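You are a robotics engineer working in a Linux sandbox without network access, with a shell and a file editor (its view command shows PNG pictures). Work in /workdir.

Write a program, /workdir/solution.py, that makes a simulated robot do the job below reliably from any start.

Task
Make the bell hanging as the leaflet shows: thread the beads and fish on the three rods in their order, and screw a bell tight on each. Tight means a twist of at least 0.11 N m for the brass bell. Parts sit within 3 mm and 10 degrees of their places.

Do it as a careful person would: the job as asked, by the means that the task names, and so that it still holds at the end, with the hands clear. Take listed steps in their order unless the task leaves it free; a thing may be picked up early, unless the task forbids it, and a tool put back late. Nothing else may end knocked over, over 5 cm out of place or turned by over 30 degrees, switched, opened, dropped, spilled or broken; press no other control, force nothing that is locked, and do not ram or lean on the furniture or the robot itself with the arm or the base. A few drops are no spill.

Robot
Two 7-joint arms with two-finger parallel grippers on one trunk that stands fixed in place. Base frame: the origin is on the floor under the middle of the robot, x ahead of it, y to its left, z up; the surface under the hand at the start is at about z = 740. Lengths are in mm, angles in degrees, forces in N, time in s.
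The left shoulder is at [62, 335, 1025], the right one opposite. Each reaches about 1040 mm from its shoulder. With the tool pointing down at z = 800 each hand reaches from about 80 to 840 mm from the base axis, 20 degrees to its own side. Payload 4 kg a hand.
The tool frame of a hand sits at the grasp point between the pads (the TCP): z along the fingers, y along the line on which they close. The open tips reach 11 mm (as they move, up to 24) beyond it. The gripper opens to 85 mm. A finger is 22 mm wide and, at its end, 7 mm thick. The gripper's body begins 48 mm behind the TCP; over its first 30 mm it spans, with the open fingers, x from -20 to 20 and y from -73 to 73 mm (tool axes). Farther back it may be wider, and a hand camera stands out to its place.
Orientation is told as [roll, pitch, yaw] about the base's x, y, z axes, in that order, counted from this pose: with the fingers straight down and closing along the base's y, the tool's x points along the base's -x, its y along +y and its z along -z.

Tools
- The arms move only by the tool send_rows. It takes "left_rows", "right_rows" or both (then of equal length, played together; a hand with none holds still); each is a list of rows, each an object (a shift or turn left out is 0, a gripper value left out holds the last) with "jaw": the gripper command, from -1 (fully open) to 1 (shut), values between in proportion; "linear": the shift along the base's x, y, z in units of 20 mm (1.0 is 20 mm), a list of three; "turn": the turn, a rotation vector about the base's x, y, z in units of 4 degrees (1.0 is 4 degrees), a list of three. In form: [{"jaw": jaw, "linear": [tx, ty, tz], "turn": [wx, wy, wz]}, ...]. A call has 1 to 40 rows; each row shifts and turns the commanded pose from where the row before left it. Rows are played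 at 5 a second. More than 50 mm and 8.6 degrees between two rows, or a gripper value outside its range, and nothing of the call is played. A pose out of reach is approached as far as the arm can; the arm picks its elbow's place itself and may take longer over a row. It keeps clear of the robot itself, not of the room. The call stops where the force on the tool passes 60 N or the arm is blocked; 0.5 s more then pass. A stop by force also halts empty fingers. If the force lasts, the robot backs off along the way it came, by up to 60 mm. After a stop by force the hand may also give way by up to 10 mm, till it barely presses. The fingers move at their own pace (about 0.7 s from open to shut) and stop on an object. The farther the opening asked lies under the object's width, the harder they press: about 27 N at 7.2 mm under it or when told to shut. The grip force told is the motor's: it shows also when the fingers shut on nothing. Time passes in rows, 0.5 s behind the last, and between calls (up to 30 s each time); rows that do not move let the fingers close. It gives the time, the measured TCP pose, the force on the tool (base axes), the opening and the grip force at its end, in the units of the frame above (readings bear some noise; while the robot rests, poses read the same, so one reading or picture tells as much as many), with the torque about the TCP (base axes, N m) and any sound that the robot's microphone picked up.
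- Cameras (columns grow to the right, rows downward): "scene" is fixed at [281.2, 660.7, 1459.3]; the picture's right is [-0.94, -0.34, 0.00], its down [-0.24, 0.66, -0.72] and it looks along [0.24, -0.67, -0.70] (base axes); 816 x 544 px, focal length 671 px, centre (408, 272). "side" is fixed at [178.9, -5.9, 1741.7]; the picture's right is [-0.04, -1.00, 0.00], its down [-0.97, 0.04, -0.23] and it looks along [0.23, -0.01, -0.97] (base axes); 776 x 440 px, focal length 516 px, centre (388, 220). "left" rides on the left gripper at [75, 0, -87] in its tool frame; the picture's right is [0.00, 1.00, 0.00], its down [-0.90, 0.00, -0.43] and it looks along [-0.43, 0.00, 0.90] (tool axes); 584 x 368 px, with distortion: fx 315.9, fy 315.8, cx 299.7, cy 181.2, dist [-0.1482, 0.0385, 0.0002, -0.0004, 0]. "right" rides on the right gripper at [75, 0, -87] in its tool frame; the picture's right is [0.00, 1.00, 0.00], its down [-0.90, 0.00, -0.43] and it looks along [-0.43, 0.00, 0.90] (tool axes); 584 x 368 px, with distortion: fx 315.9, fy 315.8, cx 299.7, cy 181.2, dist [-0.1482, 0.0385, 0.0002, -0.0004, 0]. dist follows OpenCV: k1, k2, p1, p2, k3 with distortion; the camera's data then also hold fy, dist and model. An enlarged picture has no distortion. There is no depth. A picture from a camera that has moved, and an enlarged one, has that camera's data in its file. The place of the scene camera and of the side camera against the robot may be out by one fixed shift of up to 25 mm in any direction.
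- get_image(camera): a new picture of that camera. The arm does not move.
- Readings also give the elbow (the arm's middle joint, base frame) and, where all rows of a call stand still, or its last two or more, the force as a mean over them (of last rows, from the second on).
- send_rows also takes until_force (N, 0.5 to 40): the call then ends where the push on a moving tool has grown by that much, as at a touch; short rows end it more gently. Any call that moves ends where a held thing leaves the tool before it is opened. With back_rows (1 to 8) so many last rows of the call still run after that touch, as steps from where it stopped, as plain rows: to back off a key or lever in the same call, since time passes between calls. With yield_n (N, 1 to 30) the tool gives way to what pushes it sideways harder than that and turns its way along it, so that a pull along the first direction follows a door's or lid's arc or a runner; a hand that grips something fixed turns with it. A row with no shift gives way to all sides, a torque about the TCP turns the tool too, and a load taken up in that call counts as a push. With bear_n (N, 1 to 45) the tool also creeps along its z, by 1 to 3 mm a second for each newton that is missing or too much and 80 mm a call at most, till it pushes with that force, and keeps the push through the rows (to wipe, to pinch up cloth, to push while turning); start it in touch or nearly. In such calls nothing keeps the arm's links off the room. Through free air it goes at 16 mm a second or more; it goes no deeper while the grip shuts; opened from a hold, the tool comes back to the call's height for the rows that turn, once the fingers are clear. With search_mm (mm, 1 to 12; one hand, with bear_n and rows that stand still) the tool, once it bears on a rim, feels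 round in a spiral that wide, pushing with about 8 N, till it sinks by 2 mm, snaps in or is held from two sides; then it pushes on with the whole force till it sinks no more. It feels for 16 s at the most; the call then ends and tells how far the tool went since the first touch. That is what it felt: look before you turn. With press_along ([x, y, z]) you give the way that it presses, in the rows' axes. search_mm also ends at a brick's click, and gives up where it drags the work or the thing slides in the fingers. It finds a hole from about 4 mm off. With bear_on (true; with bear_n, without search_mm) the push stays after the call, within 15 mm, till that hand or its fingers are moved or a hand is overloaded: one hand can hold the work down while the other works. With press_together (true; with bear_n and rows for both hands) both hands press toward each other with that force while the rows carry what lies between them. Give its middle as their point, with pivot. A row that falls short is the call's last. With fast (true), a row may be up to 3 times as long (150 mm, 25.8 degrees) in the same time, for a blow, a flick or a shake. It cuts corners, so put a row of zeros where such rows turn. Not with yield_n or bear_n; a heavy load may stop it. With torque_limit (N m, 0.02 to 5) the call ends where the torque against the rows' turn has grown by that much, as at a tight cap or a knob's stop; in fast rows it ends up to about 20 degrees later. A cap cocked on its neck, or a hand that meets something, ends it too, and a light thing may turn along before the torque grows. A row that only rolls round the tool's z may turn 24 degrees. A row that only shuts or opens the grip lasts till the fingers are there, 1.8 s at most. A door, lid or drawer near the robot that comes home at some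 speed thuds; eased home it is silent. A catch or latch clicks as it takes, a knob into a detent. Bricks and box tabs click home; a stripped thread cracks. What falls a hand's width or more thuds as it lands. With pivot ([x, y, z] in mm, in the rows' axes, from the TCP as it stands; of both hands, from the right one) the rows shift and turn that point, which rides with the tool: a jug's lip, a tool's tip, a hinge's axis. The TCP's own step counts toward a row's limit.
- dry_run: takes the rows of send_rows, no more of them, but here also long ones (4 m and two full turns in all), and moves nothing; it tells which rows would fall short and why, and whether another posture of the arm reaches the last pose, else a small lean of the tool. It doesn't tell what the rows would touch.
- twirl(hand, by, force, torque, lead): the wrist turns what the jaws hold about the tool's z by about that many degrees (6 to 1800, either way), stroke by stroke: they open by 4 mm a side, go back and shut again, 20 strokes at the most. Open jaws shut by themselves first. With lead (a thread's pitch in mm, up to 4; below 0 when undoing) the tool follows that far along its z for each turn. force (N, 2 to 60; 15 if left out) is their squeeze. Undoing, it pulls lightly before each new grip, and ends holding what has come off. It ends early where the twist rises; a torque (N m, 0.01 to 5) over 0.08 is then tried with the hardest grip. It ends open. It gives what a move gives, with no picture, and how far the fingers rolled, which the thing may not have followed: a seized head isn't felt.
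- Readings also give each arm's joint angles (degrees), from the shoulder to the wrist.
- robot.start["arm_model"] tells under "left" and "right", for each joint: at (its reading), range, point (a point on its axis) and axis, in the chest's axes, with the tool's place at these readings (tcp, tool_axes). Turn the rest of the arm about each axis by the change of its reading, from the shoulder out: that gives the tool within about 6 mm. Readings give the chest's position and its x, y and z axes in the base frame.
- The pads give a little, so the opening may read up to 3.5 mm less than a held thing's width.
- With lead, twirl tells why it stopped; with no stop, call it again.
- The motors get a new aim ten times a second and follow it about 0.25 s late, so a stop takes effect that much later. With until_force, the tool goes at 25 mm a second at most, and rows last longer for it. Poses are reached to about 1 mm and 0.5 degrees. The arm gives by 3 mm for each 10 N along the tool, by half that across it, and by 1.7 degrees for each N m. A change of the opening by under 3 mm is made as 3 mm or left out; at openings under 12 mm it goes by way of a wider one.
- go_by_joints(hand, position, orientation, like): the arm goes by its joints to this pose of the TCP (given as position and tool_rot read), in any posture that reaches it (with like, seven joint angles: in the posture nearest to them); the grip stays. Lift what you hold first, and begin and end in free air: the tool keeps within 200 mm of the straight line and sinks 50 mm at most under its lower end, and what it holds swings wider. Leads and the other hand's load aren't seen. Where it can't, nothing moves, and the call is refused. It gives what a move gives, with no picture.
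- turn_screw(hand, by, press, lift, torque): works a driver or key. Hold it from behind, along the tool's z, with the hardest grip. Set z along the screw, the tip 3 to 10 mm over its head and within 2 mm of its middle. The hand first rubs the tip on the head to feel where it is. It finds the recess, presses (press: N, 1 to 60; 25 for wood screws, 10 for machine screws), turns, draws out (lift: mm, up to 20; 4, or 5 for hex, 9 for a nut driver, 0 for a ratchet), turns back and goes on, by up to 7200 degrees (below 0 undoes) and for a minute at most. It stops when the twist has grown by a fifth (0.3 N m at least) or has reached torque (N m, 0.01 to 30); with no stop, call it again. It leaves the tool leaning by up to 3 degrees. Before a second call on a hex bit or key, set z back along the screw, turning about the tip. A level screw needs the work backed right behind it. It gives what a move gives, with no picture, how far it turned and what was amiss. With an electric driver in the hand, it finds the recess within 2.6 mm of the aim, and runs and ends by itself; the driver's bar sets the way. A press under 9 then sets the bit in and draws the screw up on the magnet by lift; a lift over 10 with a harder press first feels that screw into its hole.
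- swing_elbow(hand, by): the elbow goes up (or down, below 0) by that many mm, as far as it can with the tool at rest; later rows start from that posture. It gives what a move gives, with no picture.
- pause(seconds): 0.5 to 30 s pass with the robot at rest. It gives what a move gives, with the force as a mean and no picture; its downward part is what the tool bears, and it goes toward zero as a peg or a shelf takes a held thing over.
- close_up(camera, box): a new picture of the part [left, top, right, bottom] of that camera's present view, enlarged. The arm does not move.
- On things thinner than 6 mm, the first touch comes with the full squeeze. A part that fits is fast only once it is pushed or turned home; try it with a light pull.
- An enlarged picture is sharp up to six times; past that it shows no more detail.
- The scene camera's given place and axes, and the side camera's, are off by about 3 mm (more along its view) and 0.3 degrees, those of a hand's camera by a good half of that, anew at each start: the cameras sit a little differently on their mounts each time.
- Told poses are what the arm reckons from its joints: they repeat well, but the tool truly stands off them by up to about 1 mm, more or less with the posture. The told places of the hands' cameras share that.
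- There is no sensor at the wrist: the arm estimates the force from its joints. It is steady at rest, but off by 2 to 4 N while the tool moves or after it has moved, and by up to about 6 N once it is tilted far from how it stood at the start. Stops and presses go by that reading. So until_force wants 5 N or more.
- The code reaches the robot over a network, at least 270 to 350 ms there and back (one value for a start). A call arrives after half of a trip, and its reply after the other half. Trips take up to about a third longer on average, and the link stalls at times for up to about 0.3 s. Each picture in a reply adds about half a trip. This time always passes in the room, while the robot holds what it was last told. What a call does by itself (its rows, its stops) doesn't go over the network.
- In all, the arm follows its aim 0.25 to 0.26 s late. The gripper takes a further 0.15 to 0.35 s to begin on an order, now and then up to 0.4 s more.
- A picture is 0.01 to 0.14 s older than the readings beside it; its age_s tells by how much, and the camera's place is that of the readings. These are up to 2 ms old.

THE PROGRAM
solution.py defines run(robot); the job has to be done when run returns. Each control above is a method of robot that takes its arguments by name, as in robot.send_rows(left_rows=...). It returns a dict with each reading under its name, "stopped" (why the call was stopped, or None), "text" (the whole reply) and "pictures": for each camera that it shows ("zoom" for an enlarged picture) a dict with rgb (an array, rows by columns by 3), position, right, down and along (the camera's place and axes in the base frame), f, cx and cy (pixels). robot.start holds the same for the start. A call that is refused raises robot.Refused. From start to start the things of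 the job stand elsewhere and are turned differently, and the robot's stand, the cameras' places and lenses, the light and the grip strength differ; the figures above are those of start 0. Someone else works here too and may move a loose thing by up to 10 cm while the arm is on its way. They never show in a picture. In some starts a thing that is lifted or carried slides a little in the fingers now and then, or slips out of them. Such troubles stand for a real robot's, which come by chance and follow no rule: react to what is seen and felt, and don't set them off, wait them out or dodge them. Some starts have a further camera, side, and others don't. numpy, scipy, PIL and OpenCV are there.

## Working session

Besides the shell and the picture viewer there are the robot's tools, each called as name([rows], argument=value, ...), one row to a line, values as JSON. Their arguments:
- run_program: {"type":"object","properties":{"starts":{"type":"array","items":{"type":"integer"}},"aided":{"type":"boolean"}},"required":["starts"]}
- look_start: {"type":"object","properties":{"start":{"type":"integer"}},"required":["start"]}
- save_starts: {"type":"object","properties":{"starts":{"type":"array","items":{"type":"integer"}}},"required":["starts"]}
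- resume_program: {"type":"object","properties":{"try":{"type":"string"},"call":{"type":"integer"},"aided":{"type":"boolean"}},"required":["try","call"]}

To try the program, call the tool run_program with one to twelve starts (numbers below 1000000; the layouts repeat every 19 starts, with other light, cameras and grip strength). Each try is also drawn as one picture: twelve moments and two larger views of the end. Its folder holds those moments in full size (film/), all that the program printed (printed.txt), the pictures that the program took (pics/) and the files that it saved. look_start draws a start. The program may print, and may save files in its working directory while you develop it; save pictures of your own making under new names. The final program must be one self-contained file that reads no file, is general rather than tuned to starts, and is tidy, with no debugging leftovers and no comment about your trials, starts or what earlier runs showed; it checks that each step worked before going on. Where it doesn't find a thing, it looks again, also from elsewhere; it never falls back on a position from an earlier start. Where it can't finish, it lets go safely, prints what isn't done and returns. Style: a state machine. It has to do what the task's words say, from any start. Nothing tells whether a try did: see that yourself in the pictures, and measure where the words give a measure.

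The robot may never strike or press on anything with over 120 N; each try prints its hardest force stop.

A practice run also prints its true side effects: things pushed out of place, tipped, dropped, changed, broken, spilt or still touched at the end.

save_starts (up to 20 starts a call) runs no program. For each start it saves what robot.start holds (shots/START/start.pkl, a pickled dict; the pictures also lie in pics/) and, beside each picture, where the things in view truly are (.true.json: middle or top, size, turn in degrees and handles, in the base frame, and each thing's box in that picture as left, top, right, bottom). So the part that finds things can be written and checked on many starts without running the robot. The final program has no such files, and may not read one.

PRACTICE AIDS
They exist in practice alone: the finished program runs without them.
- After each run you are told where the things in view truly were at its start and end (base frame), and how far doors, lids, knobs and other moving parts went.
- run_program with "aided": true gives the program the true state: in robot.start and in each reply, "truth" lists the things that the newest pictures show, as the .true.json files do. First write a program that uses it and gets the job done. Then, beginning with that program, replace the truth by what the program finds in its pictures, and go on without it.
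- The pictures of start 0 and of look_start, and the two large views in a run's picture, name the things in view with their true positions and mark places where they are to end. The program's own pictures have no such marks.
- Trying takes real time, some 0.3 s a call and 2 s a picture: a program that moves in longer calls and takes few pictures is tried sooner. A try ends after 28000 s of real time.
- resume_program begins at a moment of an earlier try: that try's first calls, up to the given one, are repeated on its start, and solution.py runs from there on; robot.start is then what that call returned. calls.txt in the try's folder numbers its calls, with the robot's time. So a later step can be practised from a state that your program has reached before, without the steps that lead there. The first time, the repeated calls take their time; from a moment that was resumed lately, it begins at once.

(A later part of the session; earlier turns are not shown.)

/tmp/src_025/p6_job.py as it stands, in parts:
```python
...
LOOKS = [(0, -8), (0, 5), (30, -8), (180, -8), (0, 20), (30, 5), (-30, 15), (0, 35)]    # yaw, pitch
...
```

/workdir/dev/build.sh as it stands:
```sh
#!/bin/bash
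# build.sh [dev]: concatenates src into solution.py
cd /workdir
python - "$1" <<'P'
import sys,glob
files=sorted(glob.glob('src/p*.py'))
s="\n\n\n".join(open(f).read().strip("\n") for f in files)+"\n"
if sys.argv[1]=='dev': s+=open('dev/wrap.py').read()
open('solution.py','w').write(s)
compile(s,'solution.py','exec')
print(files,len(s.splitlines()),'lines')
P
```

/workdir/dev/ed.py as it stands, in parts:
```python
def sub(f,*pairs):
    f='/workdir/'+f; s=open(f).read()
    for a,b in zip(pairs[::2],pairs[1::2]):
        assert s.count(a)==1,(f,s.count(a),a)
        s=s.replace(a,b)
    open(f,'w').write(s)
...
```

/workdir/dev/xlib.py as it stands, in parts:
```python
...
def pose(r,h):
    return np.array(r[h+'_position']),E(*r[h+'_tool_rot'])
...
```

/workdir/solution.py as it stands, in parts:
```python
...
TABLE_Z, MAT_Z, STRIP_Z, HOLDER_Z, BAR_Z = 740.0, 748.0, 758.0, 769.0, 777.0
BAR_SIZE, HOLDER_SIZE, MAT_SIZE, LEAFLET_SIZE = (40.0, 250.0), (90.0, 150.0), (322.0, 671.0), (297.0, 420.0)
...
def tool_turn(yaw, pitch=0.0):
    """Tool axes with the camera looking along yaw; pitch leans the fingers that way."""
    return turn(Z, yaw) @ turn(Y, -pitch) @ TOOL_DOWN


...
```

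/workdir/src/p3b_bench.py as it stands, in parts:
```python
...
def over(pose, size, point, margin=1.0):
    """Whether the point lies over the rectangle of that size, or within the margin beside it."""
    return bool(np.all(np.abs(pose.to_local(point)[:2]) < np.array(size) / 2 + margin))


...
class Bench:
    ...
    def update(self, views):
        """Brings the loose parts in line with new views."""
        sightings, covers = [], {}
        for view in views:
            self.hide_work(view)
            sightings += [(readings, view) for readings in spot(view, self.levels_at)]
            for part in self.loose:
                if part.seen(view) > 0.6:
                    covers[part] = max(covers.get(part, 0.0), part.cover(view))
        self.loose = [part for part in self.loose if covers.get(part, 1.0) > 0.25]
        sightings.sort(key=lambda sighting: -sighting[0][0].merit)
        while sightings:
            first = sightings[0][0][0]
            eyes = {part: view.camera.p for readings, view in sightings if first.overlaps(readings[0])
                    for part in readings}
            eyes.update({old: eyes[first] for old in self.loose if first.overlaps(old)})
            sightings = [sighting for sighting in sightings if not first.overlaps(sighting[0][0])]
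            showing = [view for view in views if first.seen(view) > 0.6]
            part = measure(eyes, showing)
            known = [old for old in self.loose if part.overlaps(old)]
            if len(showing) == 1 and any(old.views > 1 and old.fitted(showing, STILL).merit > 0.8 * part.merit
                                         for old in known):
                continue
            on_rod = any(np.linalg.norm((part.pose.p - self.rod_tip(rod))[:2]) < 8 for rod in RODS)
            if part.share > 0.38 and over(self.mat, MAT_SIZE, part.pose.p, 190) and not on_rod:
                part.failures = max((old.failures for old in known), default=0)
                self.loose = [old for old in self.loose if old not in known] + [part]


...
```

```bash
cd /workdir && sed -n 1,300p src/p6_job.py
```

```text
# ---------------------------------------------------------------- the job

STEPS = [("red bead", "left"), ("yellow bead", "middle"), ("red bead", "right"),
         ("green fish", "left"), ("orange fish", "middle"), ("green fish", "right"),
         ("yellow bead", "left"), ("white bead", "middle"), ("yellow bead", "right"),
         ("blue fish", "middle"), ("red bead", "middle"),
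         ("bell", "left"), ("bell", "right"), ("bell", "middle")]
OVERVIEWS = [(380, 40, 5), (450, 150, 15), (330, -60, -5), (450, 0, 25)]       # x, y, pitch
SURVEYS = [[(-150, -100), (60, -100), (60, -300), (-150, -300), (-150, 100), (60, 100), (60, 300), (-150, 300)],
           [(-260, 0), (-50, 0), (150, 0), (150, 220), (100, 440), (-100, 440), (-50, 220), (-260, 220),
            (-260, -220), (-50, -220), (-100, -440), (100, -440), (150, -220)]]  # from the bar's middle
LOOKS = [(0, -8), (0, 5), (30, -8), (180, -8), (0, 20), (30, 5), (-30, 15), (0, 35)]    # yaw, pitch
NUDGES = [(0, 0), (0, 0), (-1.3, 0), (1.3, 0), (0, 1.2), (0, -1.2), (-2.4, 0), (2.4, 0)]   # tool x, y
TIGHT = 0.22                # N m
BELL_TRAVEL = 360 * BELL_SEAT / THREAD_PITCH        # degrees, from caught to tight
FREE_SKEW, CLAMPED_SKEW = 5.0, 7.0      # a fish that is turned more on its rod is set straight
MOST_VISITS = 20            # of one state within one step


class State(Enum):
    READY = auto()
    FIND_BAR = auto()
    CALIBRATE = auto()
    SURVEY = auto()
    CHOOSE = auto()
    SEARCH = auto()
    LOOK = auto()
    GRASP = auto()
    PUSH_FREE = auto()
    SET_DOWN = auto()
    AIM = auto()
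    THREAD = auto()
    CHECK = auto()
    TIGHTEN = auto()
    INSPECT = auto()
    LOOSEN = auto()
    STRAIGHTEN = auto()
    NEXT = auto()
    RECOVER = auto()
    GIVE_UP = auto()
    FINISH = auto()
    DONE = auto()


# Where the job goes on, with an empty hand, after a move of that state has failed; else at CHOOSE.
TAKE_UP = {State.READY: State.READY, State.FIND_BAR: State.FIND_BAR, State.CALIBRATE: State.READY,
           State.SURVEY: State.SURVEY, State.THREAD: State.CHECK, State.CHECK: State.CHECK,
           **dict.fromkeys((State.TIGHTEN, State.INSPECT, State.LOOSEN, State.STRAIGHTEN), State.INSPECT)}


class Job:
    """The state machine: each state is the method of its name, and returns the state that follows."""

    def __init__(self, robot):
        self.robot = robot
        self.arms = [Arm(robot, side) for side in ("left", "right")]
        self.todo, self.visits, self.failed = list(STEPS), Counter(), None
        self.screwed, self.tight = Counter(), set()
        self.bench, self.planner = None, None
        self.grip, self.hold, self.stuck = None, None, None
        self.tip, self.release, self.lost_at, self.unseen = None, None, None, 0

    @property
    def kind(self):
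        return self.todo[0][0]

    @property
    def rod(self):
        return self.todo[0][1]

    def run(self):
        state = State.READY
        while state is not State.DONE:
            if self.visits[state] >= MOST_VISITS:
                state = State.GIVE_UP
            self.visits[state] += 1
            try:
                state = getattr(self, state.name.lower())()
            except (Dropped, Blocked, self.robot.Refused) as trouble:
                state = self.after_trouble(state, trouble)
        self.report()

    def after_trouble(self, state, trouble):
        """The state that follows when a move of this one has failed."""
        dropped = isinstance(trouble, Dropped) and self.hold
        if dropped:
            self.hold, self.arm.load = None, np.zeros((0, 3))
            self.lost_at, self.arm.aim = self.arm.pose.p, self.arm.pose
        if state in (State.GIVE_UP, State.FINISH):
            return state if self.visits[state] < 3 else State.DONE
        if state is not State.RECOVER:
            self.failed = state
        if dropped and self.failed is State.THREAD:
            self.put_on_rod()
            return State.CHECK
        return State.SEARCH if dropped else State.RECOVER

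    def report(self):
        for kind, rod in self.todo:
            print(f"Not done: the {kind} on the {rod} rod.")
        for rod in self.slack() if self.bench else ():
            print(f"Not done: the bell on the {rod} rod is not tight.")
        for rod, _, skew in self.bench.skews() if self.bench else ():
            if abs(skew) > 10:
                print(f"Not done: a fish on the {rod} rod stands {abs(skew):.0f} degrees askew.")

    # ------------------------------------------------------------ helpers

    def terrain(self):
        return Terrain(self.bench) if self.bench else None

    def use(self, arm):
        """Makes this the working arm, with the other one out of its way."""
        if arm is not self.arm:
            self.arm.park(self.terrain())
            self.arm = arm
        return arm

    def visit(self, arm, poses):
        """Takes the arm to the first of the poses that it reaches; tells whether there was one."""
        terrain = self.terrain()
        for pose in poses:
            pose = terrain.raised_clear(pose, arm.points())
            if np.isfinite(arm.joints.strain(pose)):
                try:
                    self.use(arm).fly(pose, terrain)
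                    return True
                except OutOfReach:
                    continue
        return False

    def views_over(self, places, turned=0.0):
        """Pictures from above of the places on the table, as far as an arm gets there."""
        views = []
        for place in places:
            point = np.r_[place[:2], MAT_Z]
            for arm in sorted(self.arms, key=lambda arm: -arm.sign * point[1] - 120 * (arm is self.arm)):
                if self.visit(arm, (arm.pose_to_see(point, 350, tool_turn((yaw + more) * arm.sign, pitch), (0, -11))
                                    for more in (turned, 0) for yaw, pitch in LOOKS)):
                    views.append(arm.picture(point, 150))
                    break
        return views

    def look_over(self):
        """Measures the hanging from the front; returns the fish and bells (rod, place) that did not show."""
        bench, middle = self.bench, self.bench.bar.p + 55 * Z
        yaw = (0, 20, -20)[self.unseen % 3]
        if not any(self.visit(arm, (arm.pose_to_see(middle, 290, tool_turn(yaw * arm.sign, pitch), (0, -10))
                                    for pitch in (30, 20, 10)))
                   for arm in sorted(self.arms, key=lambda arm: arm is not self.arm)):
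            raise OutOfReach("no arm gets in front of the hanging")
        self.arm.set_gap(85)
        bench.move_bar(levelled(bench.sight_bar(self.arm.picture(middle, 95), RODS), BAR_Z))
        return [(rod, place) for rod, stack in bench.stacks.items() for place, part in enumerate(stack)
                if part.shape is not BEAD and not bench.sight_part(rod, place, self.arm.picture(part.pose.p, 48))]

    def let_go(self):
        """Opens the hand and lifts it clear."""
        arm, opening = self.arm, self.hold.opening
        self.hold, arm.load = None, np.zeros((0, 3))
        arm.set_gap(opening)
        arm.line(arm.joints.within_reach(arm.aim.shifted(15 * Z)), 8)

    def measure_hold(self):
        """Looks how the part sits in the hand; tells whether it showed."""
        def fitted(pose, doubt):
            return Part(self.grip.part.kind, view.tool @ pose).fitted([view], doubt, axes=view.tool.R)

        arm, shape, held = self.arm, self.hold.shape, self.hold.held
        view = arm.picture(arm.pose.to_base(held.p), max(shape.radius + 8, 32))
        part = fitted(held, (1.5, 0.8, 1.5, 1, 8, 1))
        if part.share < 0.6 or shape is FISH:
            slid = (Pose(held.p + [x, 0, z], turn(Y, tilt) @ held.R)
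                    for x, z, tilt in product((-4, 0, 4), (0, 4, 8), (-24, -10, 0, 10, 24)))
            part = max(part, *(fitted(pose, (3, 0.8, 3, 2, 12, 2)) for pose in slid), key=lambda part: part.merit)
        if arm.gap < self.hold.width - 6:
            raise Dropped
        if part.share > 0.3:
            self.hold = replace(self.hold, held=view.tool.inverse() @ part.pose)
            arm.load = self.hold.held.to_base(shape.points)
        return part.share > 0.3

    def entered(self):
        """Whether the rod is in the held part's hole, also if the part has slid in the fingers."""
        def depth():
            return self.tip[2] + self.hold.shape.half_height - self.arm.pose.to_base(self.hold.held.p)[2]

        least = 2.5 if self.hold.shape is BELL else 4.5
        return depth() > least or self.measure_hold() and depth() > least + 1

    def put_on_rod(self):
        """Counts the part as threaded, until it is checked."""
        shape = KINDS[self.kind][0]
        seat = self.bench.seat(self.rod, shape).shifted(BELL_SEAT * Z * (shape is BELL))
        self.bench.stacks[self.rod].append(Part(self.kind, seat))

    def slack(self):
        """The rods with a bell that is not tight."""
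        return [rod for rod, stack in self.bench.stacks.items()
                if stack and stack[-1].shape is BELL and rod not in self.tight]

    def askew(self):
        """The fish that are to be set straight, the one that is turned most first."""
        return sorted(((rod, place, skew) for rod, place, skew in self.bench.skews()
                       if abs(skew) > (CLAMPED_SKEW if rod in self.tight else FREE_SKEW)),
                      key=lambda fish: -abs(fish[2]))

    def twirl_bell(self, rod, degrees, calls):
        """Turns the bell on this rod, by that much in each call; tells whether the torque stopped it."""
        arm, tool = self.planner.twirling(self.bench.stacks[rod][-1], self.arm)
        self.use(arm).set_gap(BELL.width + 12)
        arm.fly(tool.backed(30), self.terrain())
        arm.settle(tool.backed(20))
        if arm.line(arm.aim.backed(-20), 3, until_force=8):
            raise Blocked("the hand met something over the bell")
        for _ in range(calls):
            if np.linalg.norm((arm.pose.p - tool.p) * [1, 1, 0.5]) > 2.5:
                arm.line(Pose(tool.p - Z, turn(swing(arm.aim.R[:, 2], tool.R[:, 2])) @ arm.aim.R))
            stopped = arm.twirl(degrees, TIGHT if degrees > 0 else 3 * TIGHT)
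            self.screwed[rod] += arm.reply["fingers rolled"]
            if stopped:
                break
        firm, holder = "torque asked for" in (stopped or ""), self.bench.holder
        crept = holder.to_local(arm.pose.p)[1] - RODS[rod][0]
        if firm and abs(crept) > 1.5:       # the bar slides along its holder as the bell is turned
            arm.set_gap(0)
            arm.line(arm.aim.shifted(-crept * holder.R[:, 1]), 2, until_force=10)
            self.bench.move_bar(holder.at_height(BAR_Z))
        arm.set_gap(BELL.width + 12)
        arm.line(arm.joints.within_reach(arm.aim.shifted(35 * Z)), 8)
        return firm

    # ------------------------------------------------------------ states: getting to know the table

    def ready(self):
        for arm in self.arms:
            arm.go_home()
            arm.park(None)
        return State.FIND_BAR

    def find_bar(self):
        """Looks for the bar over the whole table: at first, and when it is no longer at its place."""
        x, y, pitch = OVERVIEWS[(self.visits[State.FIND_BAR] - 1) % len(OVERVIEWS)]
        self.arm.fly(Pose(np.array([x, y * self.arm.sign, 1110.0]), tool_turn(0, pitch)), self.terrain())
        bar = find_bar(self.arm.picture())
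        if bar is None:
            return State.FIND_BAR
        if self.bench and self.bench.leaflet:
            self.bench.move_bar(bar)
            return State.AIM if self.hold else State.CHOOSE
        self.bench = Bench(bar)
        self.planner = Planner(self.bench, self.arms)
        return State.CALIBRATE

    def calibrate(self):
        for arm in self.arms:
            point, views = self.bench.bar.p + 20 * Z, []
            for yaw, distance in ((10, 360), (100, 290), (190, 360), (280, 290), (10, 250)):
                if self.visit(arm, (arm.pose_to_see(point, distance, tool_turn(yaw * arm.sign, pitch), (0, -8))
                                    for pitch in (0, -15, 15, -30, 30))):
                    views.append(arm.picture(point, 105))
            if len(views) < 2:
                return State.FIND_BAR
            bar, mount, share = calibrate(self.bench.bar, arm.mount, views)
            if share < 0.45:
                return State.FIND_BAR
            self.bench.bar, arm.mount = levelled(bar, BAR_Z), mount
        return State.SURVEY

    def survey(self):
        middle = self.bench.bar.p
        views = self.views_over([middle[:2] + offset for offset in SURVEYS[0]], 60 * (self.visits[State.SURVEY] - 1))
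        if self.visit(self.arm, [Pose(np.array([middle[0] - back, middle[1], 1050.0]), tool_turn(0, 28))
                                 for back in np.roll((130, 30, 80), -self.visits[State.SURVEY])]):
            views.append(self.arm.picture())
        if not self.bench.find_fixtures(views):
            return State.SURVEY
        self.bench.update(views[:-1])
        return State.CHOOSE

    def search(self):
        """Looks for a part that has gone: round where it was lost, then over the whole table."""
        bench, visit, lost_at, self.lost_at = self.bench, self.visits[State.SEARCH], self.lost_at, None
        self.arm.set_gap(85)
        if lost_at is None:
            rounds = [[bench.bar.p[:2] + offset] for offset in SURVEYS[visit % 2]]
        else:
            rounds = [[lost_at - 55 * Y, lost_at + 55 * Y]]
            if bench.skews() and over(bench.bar, BAR_SIZE, lost_at, 50):     # it may have struck the work
                self.look_over()
        for places in rounds:
            bench.update(self.views_over(places, 70 * (visit // 2 % 4)))
            if sum(part.kind == self.kind for part in bench.loose) >= sum(kind == self.kind for kind, _ in self.todo):
                return State.CHOOSE
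        return State.SEARCH if visit < 3 else State.CHOOSE

    # ------------------------------------------------------------ states: taking a part

    def choose(self):
```

```bash
cd /workdir && sed -n 301,560p src/p6_job.py; cat dev/wrap.py
```

```text
        """Picks the part to take next: one for the rod, or else a neighbour that is in its way."""
        bench = self.bench
        parts = sorted((part for part in bench.loose if part.kind == self.kind),
                       key=lambda part: (part.failures, np.linalg.norm(part.pose.p - bench.rod_tip(self.rod))))
        parts = [part for part in parts if part.pose.p[2] > BAR_Z and over(bench.bar, BAR_SIZE, part.pose.p, 15)
                 and part.failures < 6] or parts       # one that has fallen on the bar goes first
        if not parts:
            return State.SEARCH
        grips = []
        for part in parts:
            grips += filter(None, [self.planner.grip(part, self.rod, self.arm)])
            if grips and grips[-1].cost < 4:
                break
        if not grips and self.visits[State.SEARCH]:
            neighbours = [other for other in bench.loose if other not in parts
                          and any(np.linalg.norm(other.pose.p - part.pose.p) < 80 for part in parts)]
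            grips += filter(None, (self.planner.grip(part, None, self.arm) for part in neighbours))
        if not grips:
            self.stuck = parts[self.visits[State.SEARCH] % len(parts)]
            self.planner.shunned, self.lost_at = [], self.stuck.pose.p
            return State.PUSH_FREE if self.visits[State.SEARCH] else State.SEARCH
        self.grip = min(grips, key=lambda grip: grip.cost + 6 * grip.part.failures)
        return State.LOOK

    def look(self):
        """Measures the part and its surroundings from two places, and plans the grip anew."""
        arm, part, tool = self.use(self.grip.arm), self.grip.part, self.grip.tool
        point, yaw, views = part.pose.p, tool.lean_and_yaw()[1], []
        arm.set_gap(85)
        if arm.drifted():
            arm.go_home(self.terrain())
        turns = [tool_turn(yaw + (0, 50, -50)[part.failures % 3]), tool.R, *(tool_turn(other * arm.sign, pitch) for other, pitch in LOOKS)]
        if self.visit(arm, (arm.pose_to_see(point, 260, R, (14, -16)) for R in turns)):
            views += [arm.picture(point, 115), arm.picture(point, 42)]
        if self.visit(arm, (tool.backed(back) for back in (76, 55))):
            views.append(arm.picture(point, 42))
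        self.bench.update(views)
        part = next((other for other in self.bench.loose if other.kind == part.kind and other.overlaps(part)), None)
        if part is None:
            self.lost_at = point
            return State.CHOOSE if any(other.kind == self.kind for other in self.bench.loose) else State.SEARCH
        if part.failures % 4 == 3:
            self.stuck = part
            return State.PUSH_FREE
        self.grip = self.planner.grip(part, self.grip.rod, arm)
        return State.GRASP if self.grip else State.CHOOSE

    def grasp(self):
        arm, part, hold = self.use(self.grip.arm), self.grip.part, self.grip.hold
        self.planner.shunned.append((arm, self.grip.tool))
        arm.set_gap(hold.opening)
        arm.fly(self.grip.tool.backed(35), self.terrain())
        seen = part.fitted([arm.picture(part.pose.p, 42)], (2, 2, 0.5, 2, 2, 3))
        if seen.share < 0.35 or np.linalg.norm(seen.pose.p - part.pose.p) > 3:
            self.planner.shunned.pop()
            part.failures += 1
            return State.LOOK
        tool = self.grip.tool.shifted(0.7 * (seen.pose.p - part.pose.p) * [1, 1, 0])
        arm.line(tool.backed(30))
        arm.line(tool, 4, until_force=10)
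        if np.linalg.norm(arm.pose.p - tool.p) < 3.5:
            arm.set_gap(0)
        if not -4.5 < arm.gap - hold.width < 3:
            part.failures += 1
            arm.set_gap(hold.opening)
            arm.line(tool.backed(35), 10)
            return State.LOOK
        self.planner.shunned.pop()
        self.bench.loose.remove(part)
        self.hold, arm.load = hold, hold.held.to_base(hold.shape.points)
        arm.line(arm.aim.shifted(12 * Z), 6)
        return State.AIM if self.grip.rod else State.SET_DOWN

    def push_free(self):
        """Pushes a part that the hand does not get hold of a little way into the open."""
        part, self.lost_at = self.stuck, self.stuck.pose.p
        part.failures += 1
        push = self.planner.pushing(part, self.arm)
        if push:
            arm, start, end = push
            self.use(arm).set_gap(0)
            arm.fly(start.backed(35), self.terrain())
            if not arm.line(start, 4, until_force=10):
                arm.line(end, 3, until_force=8)
                self.lost_at = part.pose.p + arm.pose.p - start.p
            arm.line(arm.aim.shifted(4 * unit(start.p - end.p)))
            arm.line(arm.joints.within_reach(arm.aim.backed(70)), 10)
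        return State.SEARCH

    def set_down(self):
        """Stands the part on a free spot of the mat, to take it in another way or with the other arm."""
        arm, kind, terrain = self.arm, self.grip.part.kind, self.terrain()
        self.measure_hold()
        pose = self.planner.setting_down(arm, kind, self.hold, self.grip.rod, terrain)
        if pose is None:
            self.hold = self.grip.hold
            pose = self.grip.tool.shifted(Z) @ self.hold.held
        tool = self.hold.tool_for(pose)
        self.planner.shunned.append((arm, tool))
        arm.fly(tool.shifted(15 * Z), terrain)
        self.planner.shunned.pop()
        arm.line(tool, 2, until_force=7)
        self.bench.loose.append(Part(kind, pose, failures=self.grip.part.failures))
        self.let_go()
        return State.CHOOSE

    # ------------------------------------------------------------ states: putting it on its rod

    def aim(self):
        """Holds the part beside the rod's tip and measures both from that one place."""
        arm, terrain = self.arm, self.terrain()
        pose = self.planner.threading(arm, self.hold, self.rod, terrain)[0] if self.hold.threadable() else None
        tip = self.bench.rod_tip(self.rod)
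        if pose is None or not self.visit(arm, [self.hold.hover(pose, tip)]):
            return State.SET_DOWN
        view = arm.picture((arm.pose.to_base(self.hold.held.p) + tip) / 2, 48)
        if not self.measure_hold():
            return State.SET_DOWN
        view.hide(arm.pose.to_base(arm.load), 1.5)
        self.tip = self.bench.sight_tip(self.rod, view)
        if self.tip is None:
            return State.AIM if self.visits[State.AIM] % 2 else State.FIND_BAR
        self.release = self.planner.threading(arm, self.hold, self.rod, self.terrain())[0]
        return State.THREAD if self.release and self.hold.threadable() else State.SET_DOWN

    def thread(self):
        arm, hold = self.arm, self.hold
        touching = hold.tool_for(Pose(self.tip + hold.shape.half_height * Z, self.release.R))
        nudge = NUDGES[(self.visits[State.THREAD] - 1) % len(NUDGES)]
        touching = touching.shifted(touching.R[:, :2] @ nudge * [1, 1, 0])
        way = self.bench.rod_tip(self.rod)[2] + hold.shape.half_height - self.release.p[2]
        arm.line(arm.joints.within_reach(touching.at_height(arm.aim.p[2])), 15)
        arm.settle(touching.shifted(4 * Z))
        end = arm.aim.at_height(touching.p[2] - way - 1.0 * (hold.shape is BELL))
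        stopped = arm.line(end.at_height(max(end.p[2], touching.p[2] - 8)), 1.5, until_force=8)
        if stopped and not self.entered():
            arm.line(arm.aim.at_height(touching.p[2] + 8), 4)
            return State.AIM
        if not stopped and hold.shape is not BELL:
            arm.line(end, 4, until_force=10)
        self.put_on_rod()
        self.let_go()
        return State.CHECK

    def check(self):
        """Looks whether the part sits at its place on the rod; if it does not show, also from other sides."""
        arm, bench, stack = self.arm, self.bench, self.bench.stacks[self.rod]
        seat, yaw = stack[-1].pose.p, arm.pose.lean_and_yaw()[1]
        arm.line(arm.joints.within_reach(arm.aim.at_height(max(arm.aim.p[2], bench.rod_tip(self.rod)[2] + 30))))
        for turned in (0, 70, -70):
            turns = [turn(Z, turned) @ arm.aim.R, tool_turn(yaw + turned),
                     *(tool_turn((other + turned) * arm.sign, pitch) for other, pitch in LOOKS)]
            self.visit(arm, (arm.pose_to_see(seat, 190, R, (0, -3)) for R in turns))
            view, bar = arm.picture(seat, 48), bench.bar
            bench.move_bar(levelled(bench.sight_bar(view, [self.rod]), BAR_Z))
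            if bench.sight_part(self.rod, len(stack) - 1, view):
                if stack[-1].shape is BELL:
                    return State.TIGHTEN
                return State.INSPECT if self.askew() else State.NEXT
            bench.move_bar(bar)
        stack.pop()
        self.lost_at = seat
        return State.SEARCH

    def tighten(self):
        """Screws a slack bell down until the wrist feels the torque; an early stop is tried again."""
        rod = self.slack()[0]
        stack = self.bench.stacks[rod]
        if self.twirl_bell(rod, 500, 5) and (self.screwed[rod] > 0.8 * BELL_TRAVEL or self.visits[State.TIGHTEN] > 2):
            stack[-1].pose = self.bench.seat(rod, BELL, len(stack) - 1)
            self.tight.add(rod)
        return State.INSPECT

    def inspect(self):
        """Looks over the hanging from the front, for parts that are gone and fish that stand askew."""
        bench, missing = self.bench, self.look_over()
        self.unseen = self.unseen + 1 if missing else 0
        if 0 < self.unseen < 3:
            return State.INSPECT
        if self.kind == "bell" and (self.rod, len(bench.stacks[self.rod]) - 1) in missing and self.rod in self.slack():
            return State.CHECK
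        if self.askew() and not missing and self.visits[State.STRAIGHTEN] + self.visits[State.LOOSEN] < 12:
            return State.LOOSEN if self.askew()[0][0] in self.tight else State.STRAIGHTEN
        return State.TIGHTEN if self.slack() else State.NEXT

    def loosen(self):
        """Eases the bell that clamps a fish askew."""
        rod = self.askew()[0][0]
        self.tight.remove(rod)
        self.twirl_bell(rod, -100, 1)
        return State.INSPECT

    def straighten(self):
        """Pushes a fish on its rod in line with the bar, with both finger tips as a straightedge."""
        rod, place, skew = self.askew()[0]
        stack = self.bench.stacks[rod]
        pose = stack[place].pose @ Pose(0 * Z, turn(Z, np.clip(-skew, -20, 20)))
        arm, before, touching = self.planner.straightening(rod, pose, self.arm)
        self.use(arm).set_gap(STRAIGHTEDGE)
        arm.fly(before, self.terrain())
        touching = touching.shifted(min(0.3 + 0.4 * self.visits[State.STRAIGHTEN], 2) * unit(touching.p - before.p))
        if not arm.line(touching, 2, until_force=6):
            arm.settle(touching)
        stack[place].pose = pose
        arm.line(before, 8)
        return State.INSPECT

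    def next(self):
        self.todo.pop(0)
        self.visits.clear()
        self.planner.shunned, self.lost_at, self.unseen = [], None, 0
        return State.CHOOSE if self.todo else State.FINISH

    # ------------------------------------------------------------ states: mishaps and the end

    def recover(self):
        """Backs off after a move that failed, and takes the step up again."""
        arm = self.arm
        arm.aim = arm.pose
        if not self.hold:
            arm.set_gap(arm.gap + 12)
        arm.line(arm.joints.within_reach(arm.aim.shifted(40 * Z)), 10)
        if self.hold:
            return State.AIM if self.grip.rod else State.SET_DOWN
        return TAKE_UP.get(self.failed, State.CHOOSE)

    def give_up(self):
        """Puts down what the hand holds: on a free spot, or failing that, straight below."""
        if self.hold and self.visits[State.GIVE_UP] == 1:
            self.grip.rod = None
            self.set_down()
        elif self.hold:
            self.arm.line(self.arm.pose.at_height(TABLE_Z), 4, until_force=7)
            self.let_go()
        return State.FINISH

    def finish(self):
        self.arm.park(self.terrain())
        return State.DONE


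def run(robot):
    Job(robot).run()


# ======== dev wrapper
import pickle, time, traceback
np.set_printoptions(precision=1, suppress=True, linewidth=250)
LOGF = None
RECORD = []
CTX = {"state": "", "job": None, "truth": None, "t": 0, "indent": ""}
def log(*a):
    print(*a, file=LOGF, flush=True)
class Spy:
    def __init__(s, robot): s.r = robot; s.start = robot.start; s.Refused = robot.Refused; s.n = 0
    def __getattr__(s, name):
        f = getattr(s.r, name)
        def g(**k):
            s.n += 1
            try: r = f(**k)
            except s.Refused as e:
                log("    REFUSED", name, str(e)[:200]); raise
            CTX["t"] = r.get("t", CTX["t"]); CTX["n"] = s.n
            if "truth" in r and name in ("close_up", "get_image"): CTX["truth"] = r["truth"]
            if name == "dry_run":
                if "fall short" in r["text"]: log("    dry:", r["text"][:200].replace("\n", " "))
            elif r.get("stopped") and not (CTX["state"] == "thread" and "as was asked" in r["stopped"]) or "heard" in r["text"] or name == "twirl":
                side = "left" if "left_rows" in k or k.get("hand") == "left" else "right"
                log("    stop", name, f"#{s.n}", str(r.get("stopped"))[:110], np.array(r[side + "_position"]), np.array(r[side + "_tool_rot"]) if name == "twirl" else "", r[side + "_joint angles"][6] if name == "twirl" else "", np.array(r[side + "_ft_force"]),
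                    {a: r[a] for a in r if a in ("fingers rolled", "strokes", "sound", "heard")}, r["text"][r["text"].find("heard") - 10:][:80] if "heard" in r["text"] else "")
            return r
        return g
_vi = View.__init__
def _vinit(s, picture, tool, gap, mount):
    _vi(s, picture, tool, gap, mount)
    j = CTX["job"]
    d = {k: picture[k] for k in ("f", "cx", "cy", "position", "right", "down", "along")}
    d.update(rgb=cv2.imencode(".jpg", picture["rgb"], [cv2.IMWRITE_JPEG_QUALITY, 97, cv2.IMWRITE_JPEG_SAMPLING_FACTOR, cv2.IMWRITE_JPEG_SAMPLING_FACTOR_444])[1].tobytes(),
             tool_p=tool.p, tool_R=tool.R, gap=gap, mount=(mount.p, mount.R), tag=CTX["state"], truth=CTX["truth"], n=CTX.get("n"), fits=[], side=j.arm.side, step=14 - len(j.todo),
             held=(j.hold.held.p, j.hold.held.R, j.hold.width) if j.hold else None, kind=j.grip.part.kind if j.grip else None,
             bar=(j.bench.bar.p, j.bench.bar.R) if j.bench else None)
    s.rec = d; s.idx = len(RECORD); RECORD.append(d)
View.__init__ = _vinit
def nearest_truth(kind, p):
    T = [t for t in CTX["truth"] or [] if t["name"].split()[-1] == kind.split()[-1]]
    if not T: return ""
    t = min(T, key=lambda t: np.linalg.norm(np.array(t["centre"]) - p))
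    return f"| true d={p - np.array(t['centre'])} yaw {t['yaw']} tilt {t['tilt']}"
def mid(part): return part.pose.to_base([5.75, 0, 0]) if part.shape is FISH else part.pose.p
def tell(part): return f"{part.kind} {mid(part)} tilt {part.tilt():.0f} yaw {heading(part.pose.R[:, 0]):.0f} sh {part.share:.2f}"
_pf = Part.fitted
def _fitted(s, views, doubt, **o):
    r = _pf(s, views, doubt, **o)
    CTX["view"] = views[0]
    if CTX["state"] in ("grasp", "check", "straighten", "inspect") and len(views) == 1 and not views[0].rec["fits"]:
        views[0].rec["fits"].append((r.kind, r.pose.p, r.pose.R))
        log(f"    fit v{views[0].idx}", tell(r), "moved", r.pose.p - s.pose.p, nearest_truth(r.kind, mid(r)))
    return r
Part.fitted = _fitted
_mh = Job.measure_hold
def _measure_hold(s):
    old = s.hold.held
    r = _mh(s); view = CTX["view"]
    new = s.hold.held; part = Part(s.grip.part.kind, view.tool @ new)
    part.share = match([part.shape], part.pose, [view], 0.6).share()
    view.rec["fits"].append((part.kind, part.pose.p, part.pose.R))
    log(f"    hold v{view.idx} gap {s.arm.gap} held", new.p, "d", new.p - old.p, "dturn", turn_of(new.R @ old.R.T), f"slant {s.hold.slant():.0f} sh {part.share:.2f}", nearest_truth(part.kind, mid(part)))
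    return r
Job.measure_hold = _measure_hold
_sr = Bench.sight_tip
def _sight_tip(s, rod, view):
    old = s.rod_tip(rod); r = _sr(s, rod, view)
    view.rec["tip"] = r
    log("    rod", rod, r, "d", None if r is None else r - old)
    return r
Bench.sight_tip = _sight_tip
_sp = Bench.sight_part
def _sight_part(s, rod, place, view):
    r = _sp(s, rod, place, view)
    if not r: log("    NOT SEEN", rod, place, f"v{view.idx}")
    return r
Bench.sight_part = _sight_part
def P2(p): return None if p is None else (p.p.copy(), p.R.copy())
def snap(j):
    b = j.bench; pt = lambda q: (q.kind, P2(q.pose), q.share, q.views, q.failures)
    return dict(state=CTX["state"], n=CTX.get("n", 0), todo=list(j.todo), tight=set(j.tight), arm=j.arm.side, view=len(RECORD),
                arms=[(P2(a.pose), P2(a.mount), a.q, a.gap) for a in j.arms], hold=j.hold and (j.grip.part.kind, P2(j.hold.held), j.hold.width, j.hold.opening),
                bench=b and dict(bar=P2(b.bar), holder=P2(b.holder), mat=P2(b.mat), leaflet=P2(b.leaflet), strips=[P2(q) for q in b.strips],
                                 loose=[pt(q) for q in b.loose], stacks={r: [pt(q) for q in st] for r, st in b.stacks.items()}))
SNAPS = []
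_settle, _line = Arm.settle, Arm.line
def _settle2(s, pose):
    n = CTX["n"]; r = _settle(s, pose); CTX["target"] = pose
    log("    settle calls", CTX["n"] - n, "err(tool)", (s.pose.p - pose.p) @ pose.R, "aim", (s.aim.p - pose.p) @ pose.R, "turn", turn_of(pose.R.T @ s.pose.R)); return r
def _line2(s, pose, step=25.0, **o):
    r = _line(s, pose, step, **o)
    if o and CTX["state"] == "thread":
        t = CTX["target"]; d = s.pose.p - t.p
        log("    descent", "STOP" if r else "ok", f"depth {-d[2] - 4:.1f} lat(tool)", (d * [1, 1, 0]) @ t.R[:, :2], "F", s.reading("ft_force"))
    return r
Arm.settle, Arm.line = _settle2, _line2
_cal = calibrate
def calibrate(bar, mount, views):
    r = _cal(bar, mount, views); log("    cal", len(views), r[0].p, f"{heading(r[0].R[:, 0]):.1f}", r[1].p, turn_of(r[1].R @ mount.R.T), f"{r[2]:.2f}"); return r
def wrap_state(name):
    f = getattr(Job, name)
    def g(s):
        CTX["state"] = name; t0 = time.process_time(); SNAPS.append(snap(s))
        log(f"{name.upper()} #{CTX.get('n', 0)} t={CTX['t']:.0f}", s.todo[0] if s.todo and name in ("choose", "search") else "")
        try: r = f(s)
        except Exception as e:
            log("    EXC", type(e).__name__, e); ODD.append(f"{14 - len(s.todo)}:{name}!{type(e).__name__}"); raise
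        if name in ("choose", "look") and s.grip and r.name in ("LOOK", "GRASP"):
            G = s.grip
            log("   ", tell(G.part), nearest_truth(G.part.kind, mid(G.part)) if name == "look" else "", f"-> {G.arm.side} {G.rod} cost {G.cost:.1f} lean {angle(G.tool.R[:, 2], -Z):.0f} yaw {G.tool.lean_and_yaw()[1]:.0f} slant {G.hold.slant():.0f} w {G.hold.width:.0f}+{G.hold.opening - G.hold.width:.0f} cpu {time.process_time() - t0:.1f}")
        if name in ("survey", "search"): log("    loose", len(s.bench.loose), [(p.kind[:3] + p.kind[-4:], *p.pose.p.round().astype(int).tolist(), round(float(p.share), 2)) for p in s.bench.loose] if len(s.bench.loose) + len(s.bench.threaded()) != 14 else "")
        if r is not None and r.name not in EXPECT.get(name, (r.name,)): log("    !!", name, "->", r.name); ODD.append(f"{14 - len(s.todo)}:{name}>{r.name.lower()}")
        return r
    setattr(Job, name, g)
ODD = []
EXPECT = dict(push_free=[], find_bar=["CALIBRATE"], calibrate=["SURVEY"], survey=["CHOOSE"], choose=["LOOK"], look=["GRASP"], grasp=["AIM"], aim=["THREAD"], thread=["CHECK"], check=["NEXT", "TIGHTEN"], tighten=["INSPECT"], recover=[], search=[], inspect=["NEXT"])
for _s in State:
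    if _s.name != "DONE": wrap_state(_s.name.lower())
def run(robot):
    global LOGF
    LOGF = open("log.txt", "w")
    spy = Spy(robot); job = CTX["job"] = Job(spy)
    try: job.run()
    except Exception:
        log(traceback.format_exc()); print(traceback.format_exc()[-600:])
    finally:
        log("END", CTX["t"]); print(f"t={CTX[chr(116)]:.0f}", " ".join(ODD)[:300])
        pickle.dump(RECORD, open("log.pkl", "wb")); pickle.dump(SNAPS, open("snaps.pkl", "wb"))
        if job.bench: print("skews", [round(k[2]) for k in job.bench.skews()])
```

```bash
cd /workdir && python - <<'P'
exec(open('dev/ed.py').read())
sub('src/p3b_bench.py',
'''            if part.share > 0.38 and over(self.mat, MAT_SIZE, part.pose.p, 190) and not on_rod:
''',
'''            on_table = over(self.mat, MAT_SIZE, part.pose.p, 190) and TABLE_Z < part.pose.p[2] < BAR_Z + 80
            if part.share > 0.38 and on_table and not on_rod:
''')
sub('src/p6_job.py',
'''        turns = [tool_turn(yaw + (0, 50, -50)[part.failures % 3]), tool.R, *(tool_turn(other * arm.sign, pitch) for other, pitch in LOOKS)]
''',
'''        turns = [tool_turn(yaw + (0, 50, -50)[part.failures % 3]), tool.R,
                 *(tool_turn(other * arm.sign, pitch) for other, pitch in LOOKS)]
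''')
P
dev/build.sh; awk 'length>120{print FILENAME": "FNR": "length}' solution.py
python - <<'P'
import ast,re
s=open('/workdir/solution.py').read()
t=ast.parse(s)
names=set()
for n in ast.walk(t):
    if isinstance(n,(ast.FunctionDef,ast.ClassDef)): names.add(n.name)
for n in t.body:
    if isinstance(n,ast.Assign):
        for m in ast.walk(n.targets[0]):
            if isinstance(m,ast.Name): names.add(m.id)
    if isinstance(n,(ast.Import,ast.ImportFrom)):
        for a in n.names: names.add(a.asname or a.name)
print([n for n in sorted(names) if len(re.findall(r'\b'+n+r'\b',s))<2])
# unused locals
for f in ast.walk(t):
    if isinstance(f,ast.FunctionDef):
        st={n.id for n in ast.walk(f) if isinstance(n,ast.Name) and isinstance(n.ctx,ast.Store)}|{a.arg for a in f.args.args}
        ld={n.id for n in ast.walk(f) if isinstance(n,ast.Name) and isinstance(n.ctx,ast.Load)}
        u=st-ld-{'_','self'}
        if u: print(f.name,u)
# attributes stored never loaded
sa={n.attr for n in ast.walk(t) if isinstance(n,ast.Attribute) and isinstance(n.ctx,ast.Store)}
la={n.attr for n in ast.walk(t) if isinstance(n,ast.Attribute) and isinstance(n.ctx,ast.Load)}
print(sa-la)
P
cat /tmp/t41.py | head -60
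```

```text
['src/p0_head.py', 'src/p1_shapes.py', 'src/p2_vision.py', 'src/p3_find.py', 'src/p3b_bench.py', 'src/p4_arm.py', 'src/p5_plan.py', 'src/p6_job.py'] 2118 lines
['__matmul__', '__post_init__', 'check', 'choose', 'finish', 'give_up', 'grasp', 'inspect', 'look', 'loosen', 'push_free', 'ready', 'recover', 'search', 'straighten', 'survey', 'tighten']
set()
# replays update() of recorded states; usage: t41.py srcdir glob [fishonly]
import sys
src=sys.argv[1]
exec(open('/workdir/dev/lab.py').read().replace("/workdir/src/p*.py",src+"/p*.py"))
def tp(t):
    return np.array(t['centre'])
def run_one(r,only):
    S=pickle.load(open(r+'/snaps.pkl','rb')); L=load(r); k=int(r.split('start')[-1]); res=[]
    nsearch={}
    for a,b in zip(S,S[1:]):
        if not a['todo'] or a['state'] not in('search','look'): continue
        step=14-len(a['todo'])
        if only=='fish' and ('fish' not in a['todo'][0][0]): continue
        if a['state']=='search':
            nsearch[step]=nsearch.get(step,0)+1
            if nsearch[step]>2: continue
        bench,_=restore(a,k); ds=L[a["view"]:b["view"]]
        if a["state"]=="search" and "025" in r and 2<len(ds)<8: ds=ds[-2:]
        if not ds: continue
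        t0=time.time()
        groups=[ds] if a['state']=='look' or len(ds)<=2 else [[d] for d in ds]
        for g in groups: bench.update([mkv(d) for d in g])
        T={}
        for d in ds:
            for t in d['truth'] or []:
                if t['name'].split()[-1] in('bead','fish','bell'): T[t['name'],*np.round(np.array(t['centre'])/3)]=t
        T=list(T.values()); want=a['todo'][0][0]
        line=[]
        for t in T:
            c=tp(t); kind=kind_of(t)
            if kind!=want: continue
            if any(np.linalg.norm((c-bench.rod_tip(rod))[:2])<8 for rod in RODS): continue
            if not any(np.all(np.abs(mkv(d).project(c)/[584,368]-.5)<.42) for d in ds[-1:] if a['state']=='look') and a['state']=='look': continue
            P=[p for p in bench.loose if p.kind==kind]
            p=min(P,key=lambda p:np.linalg.norm(centre_of(p)-c),default=None)
            if p is None or np.linalg.norm(centre_of(p)-c)>40: line.append(f"MISS{c} t{t['tilt']}")
            else:
                e=np.linalg.norm(centre_of(p)-c); tl=min(abs(p.tilt()-t['tilt']),abs(180-p.tilt()-t['tilt']))
                line.append(f"{'BAD ' if e>2.5 or tl>8 else ''}e{e:.1f}/{tl:.0f} z{c[2]:.0f} t{t['tilt']} sh{p.share:.2f}")
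        ghosts=[(p.kind,p.pose.p.round(),round(p.share,2)) for p in bench.loose if any(p.seen(mkv(d))>.6 for d in ds) and not any(kind_of(t)==p.kind and np.linalg.norm(tp(t)-centre_of(p))<25 for t in T)]
        print(r[-9:],step,a['state'],f"v{a['view']}-{b['view']}",' | '.join(line),'GHOST' if ghosts else '',ghosts or '',f"{time.time()-t0:.1f}s",flush=True)
for r in sorted(glob.glob('/workdir/runs/'+sys.argv[2])): run_one(r,sys.argv[3] if len(sys.argv)>3 else '')
```

```bash
cd /workdir && dev/build.sh dev && rm -rf /tmp/src_026 && cp -r src /tmp/src_026
```

```text
['src/p0_head.py', 'src/p1_shapes.py', 'src/p2_vision.py', 'src/p3_find.py', 'src/p3b_bench.py', 'src/p4_arm.py', 'src/p5_plan.py', 'src/p6_job.py'] 2249 lines
```

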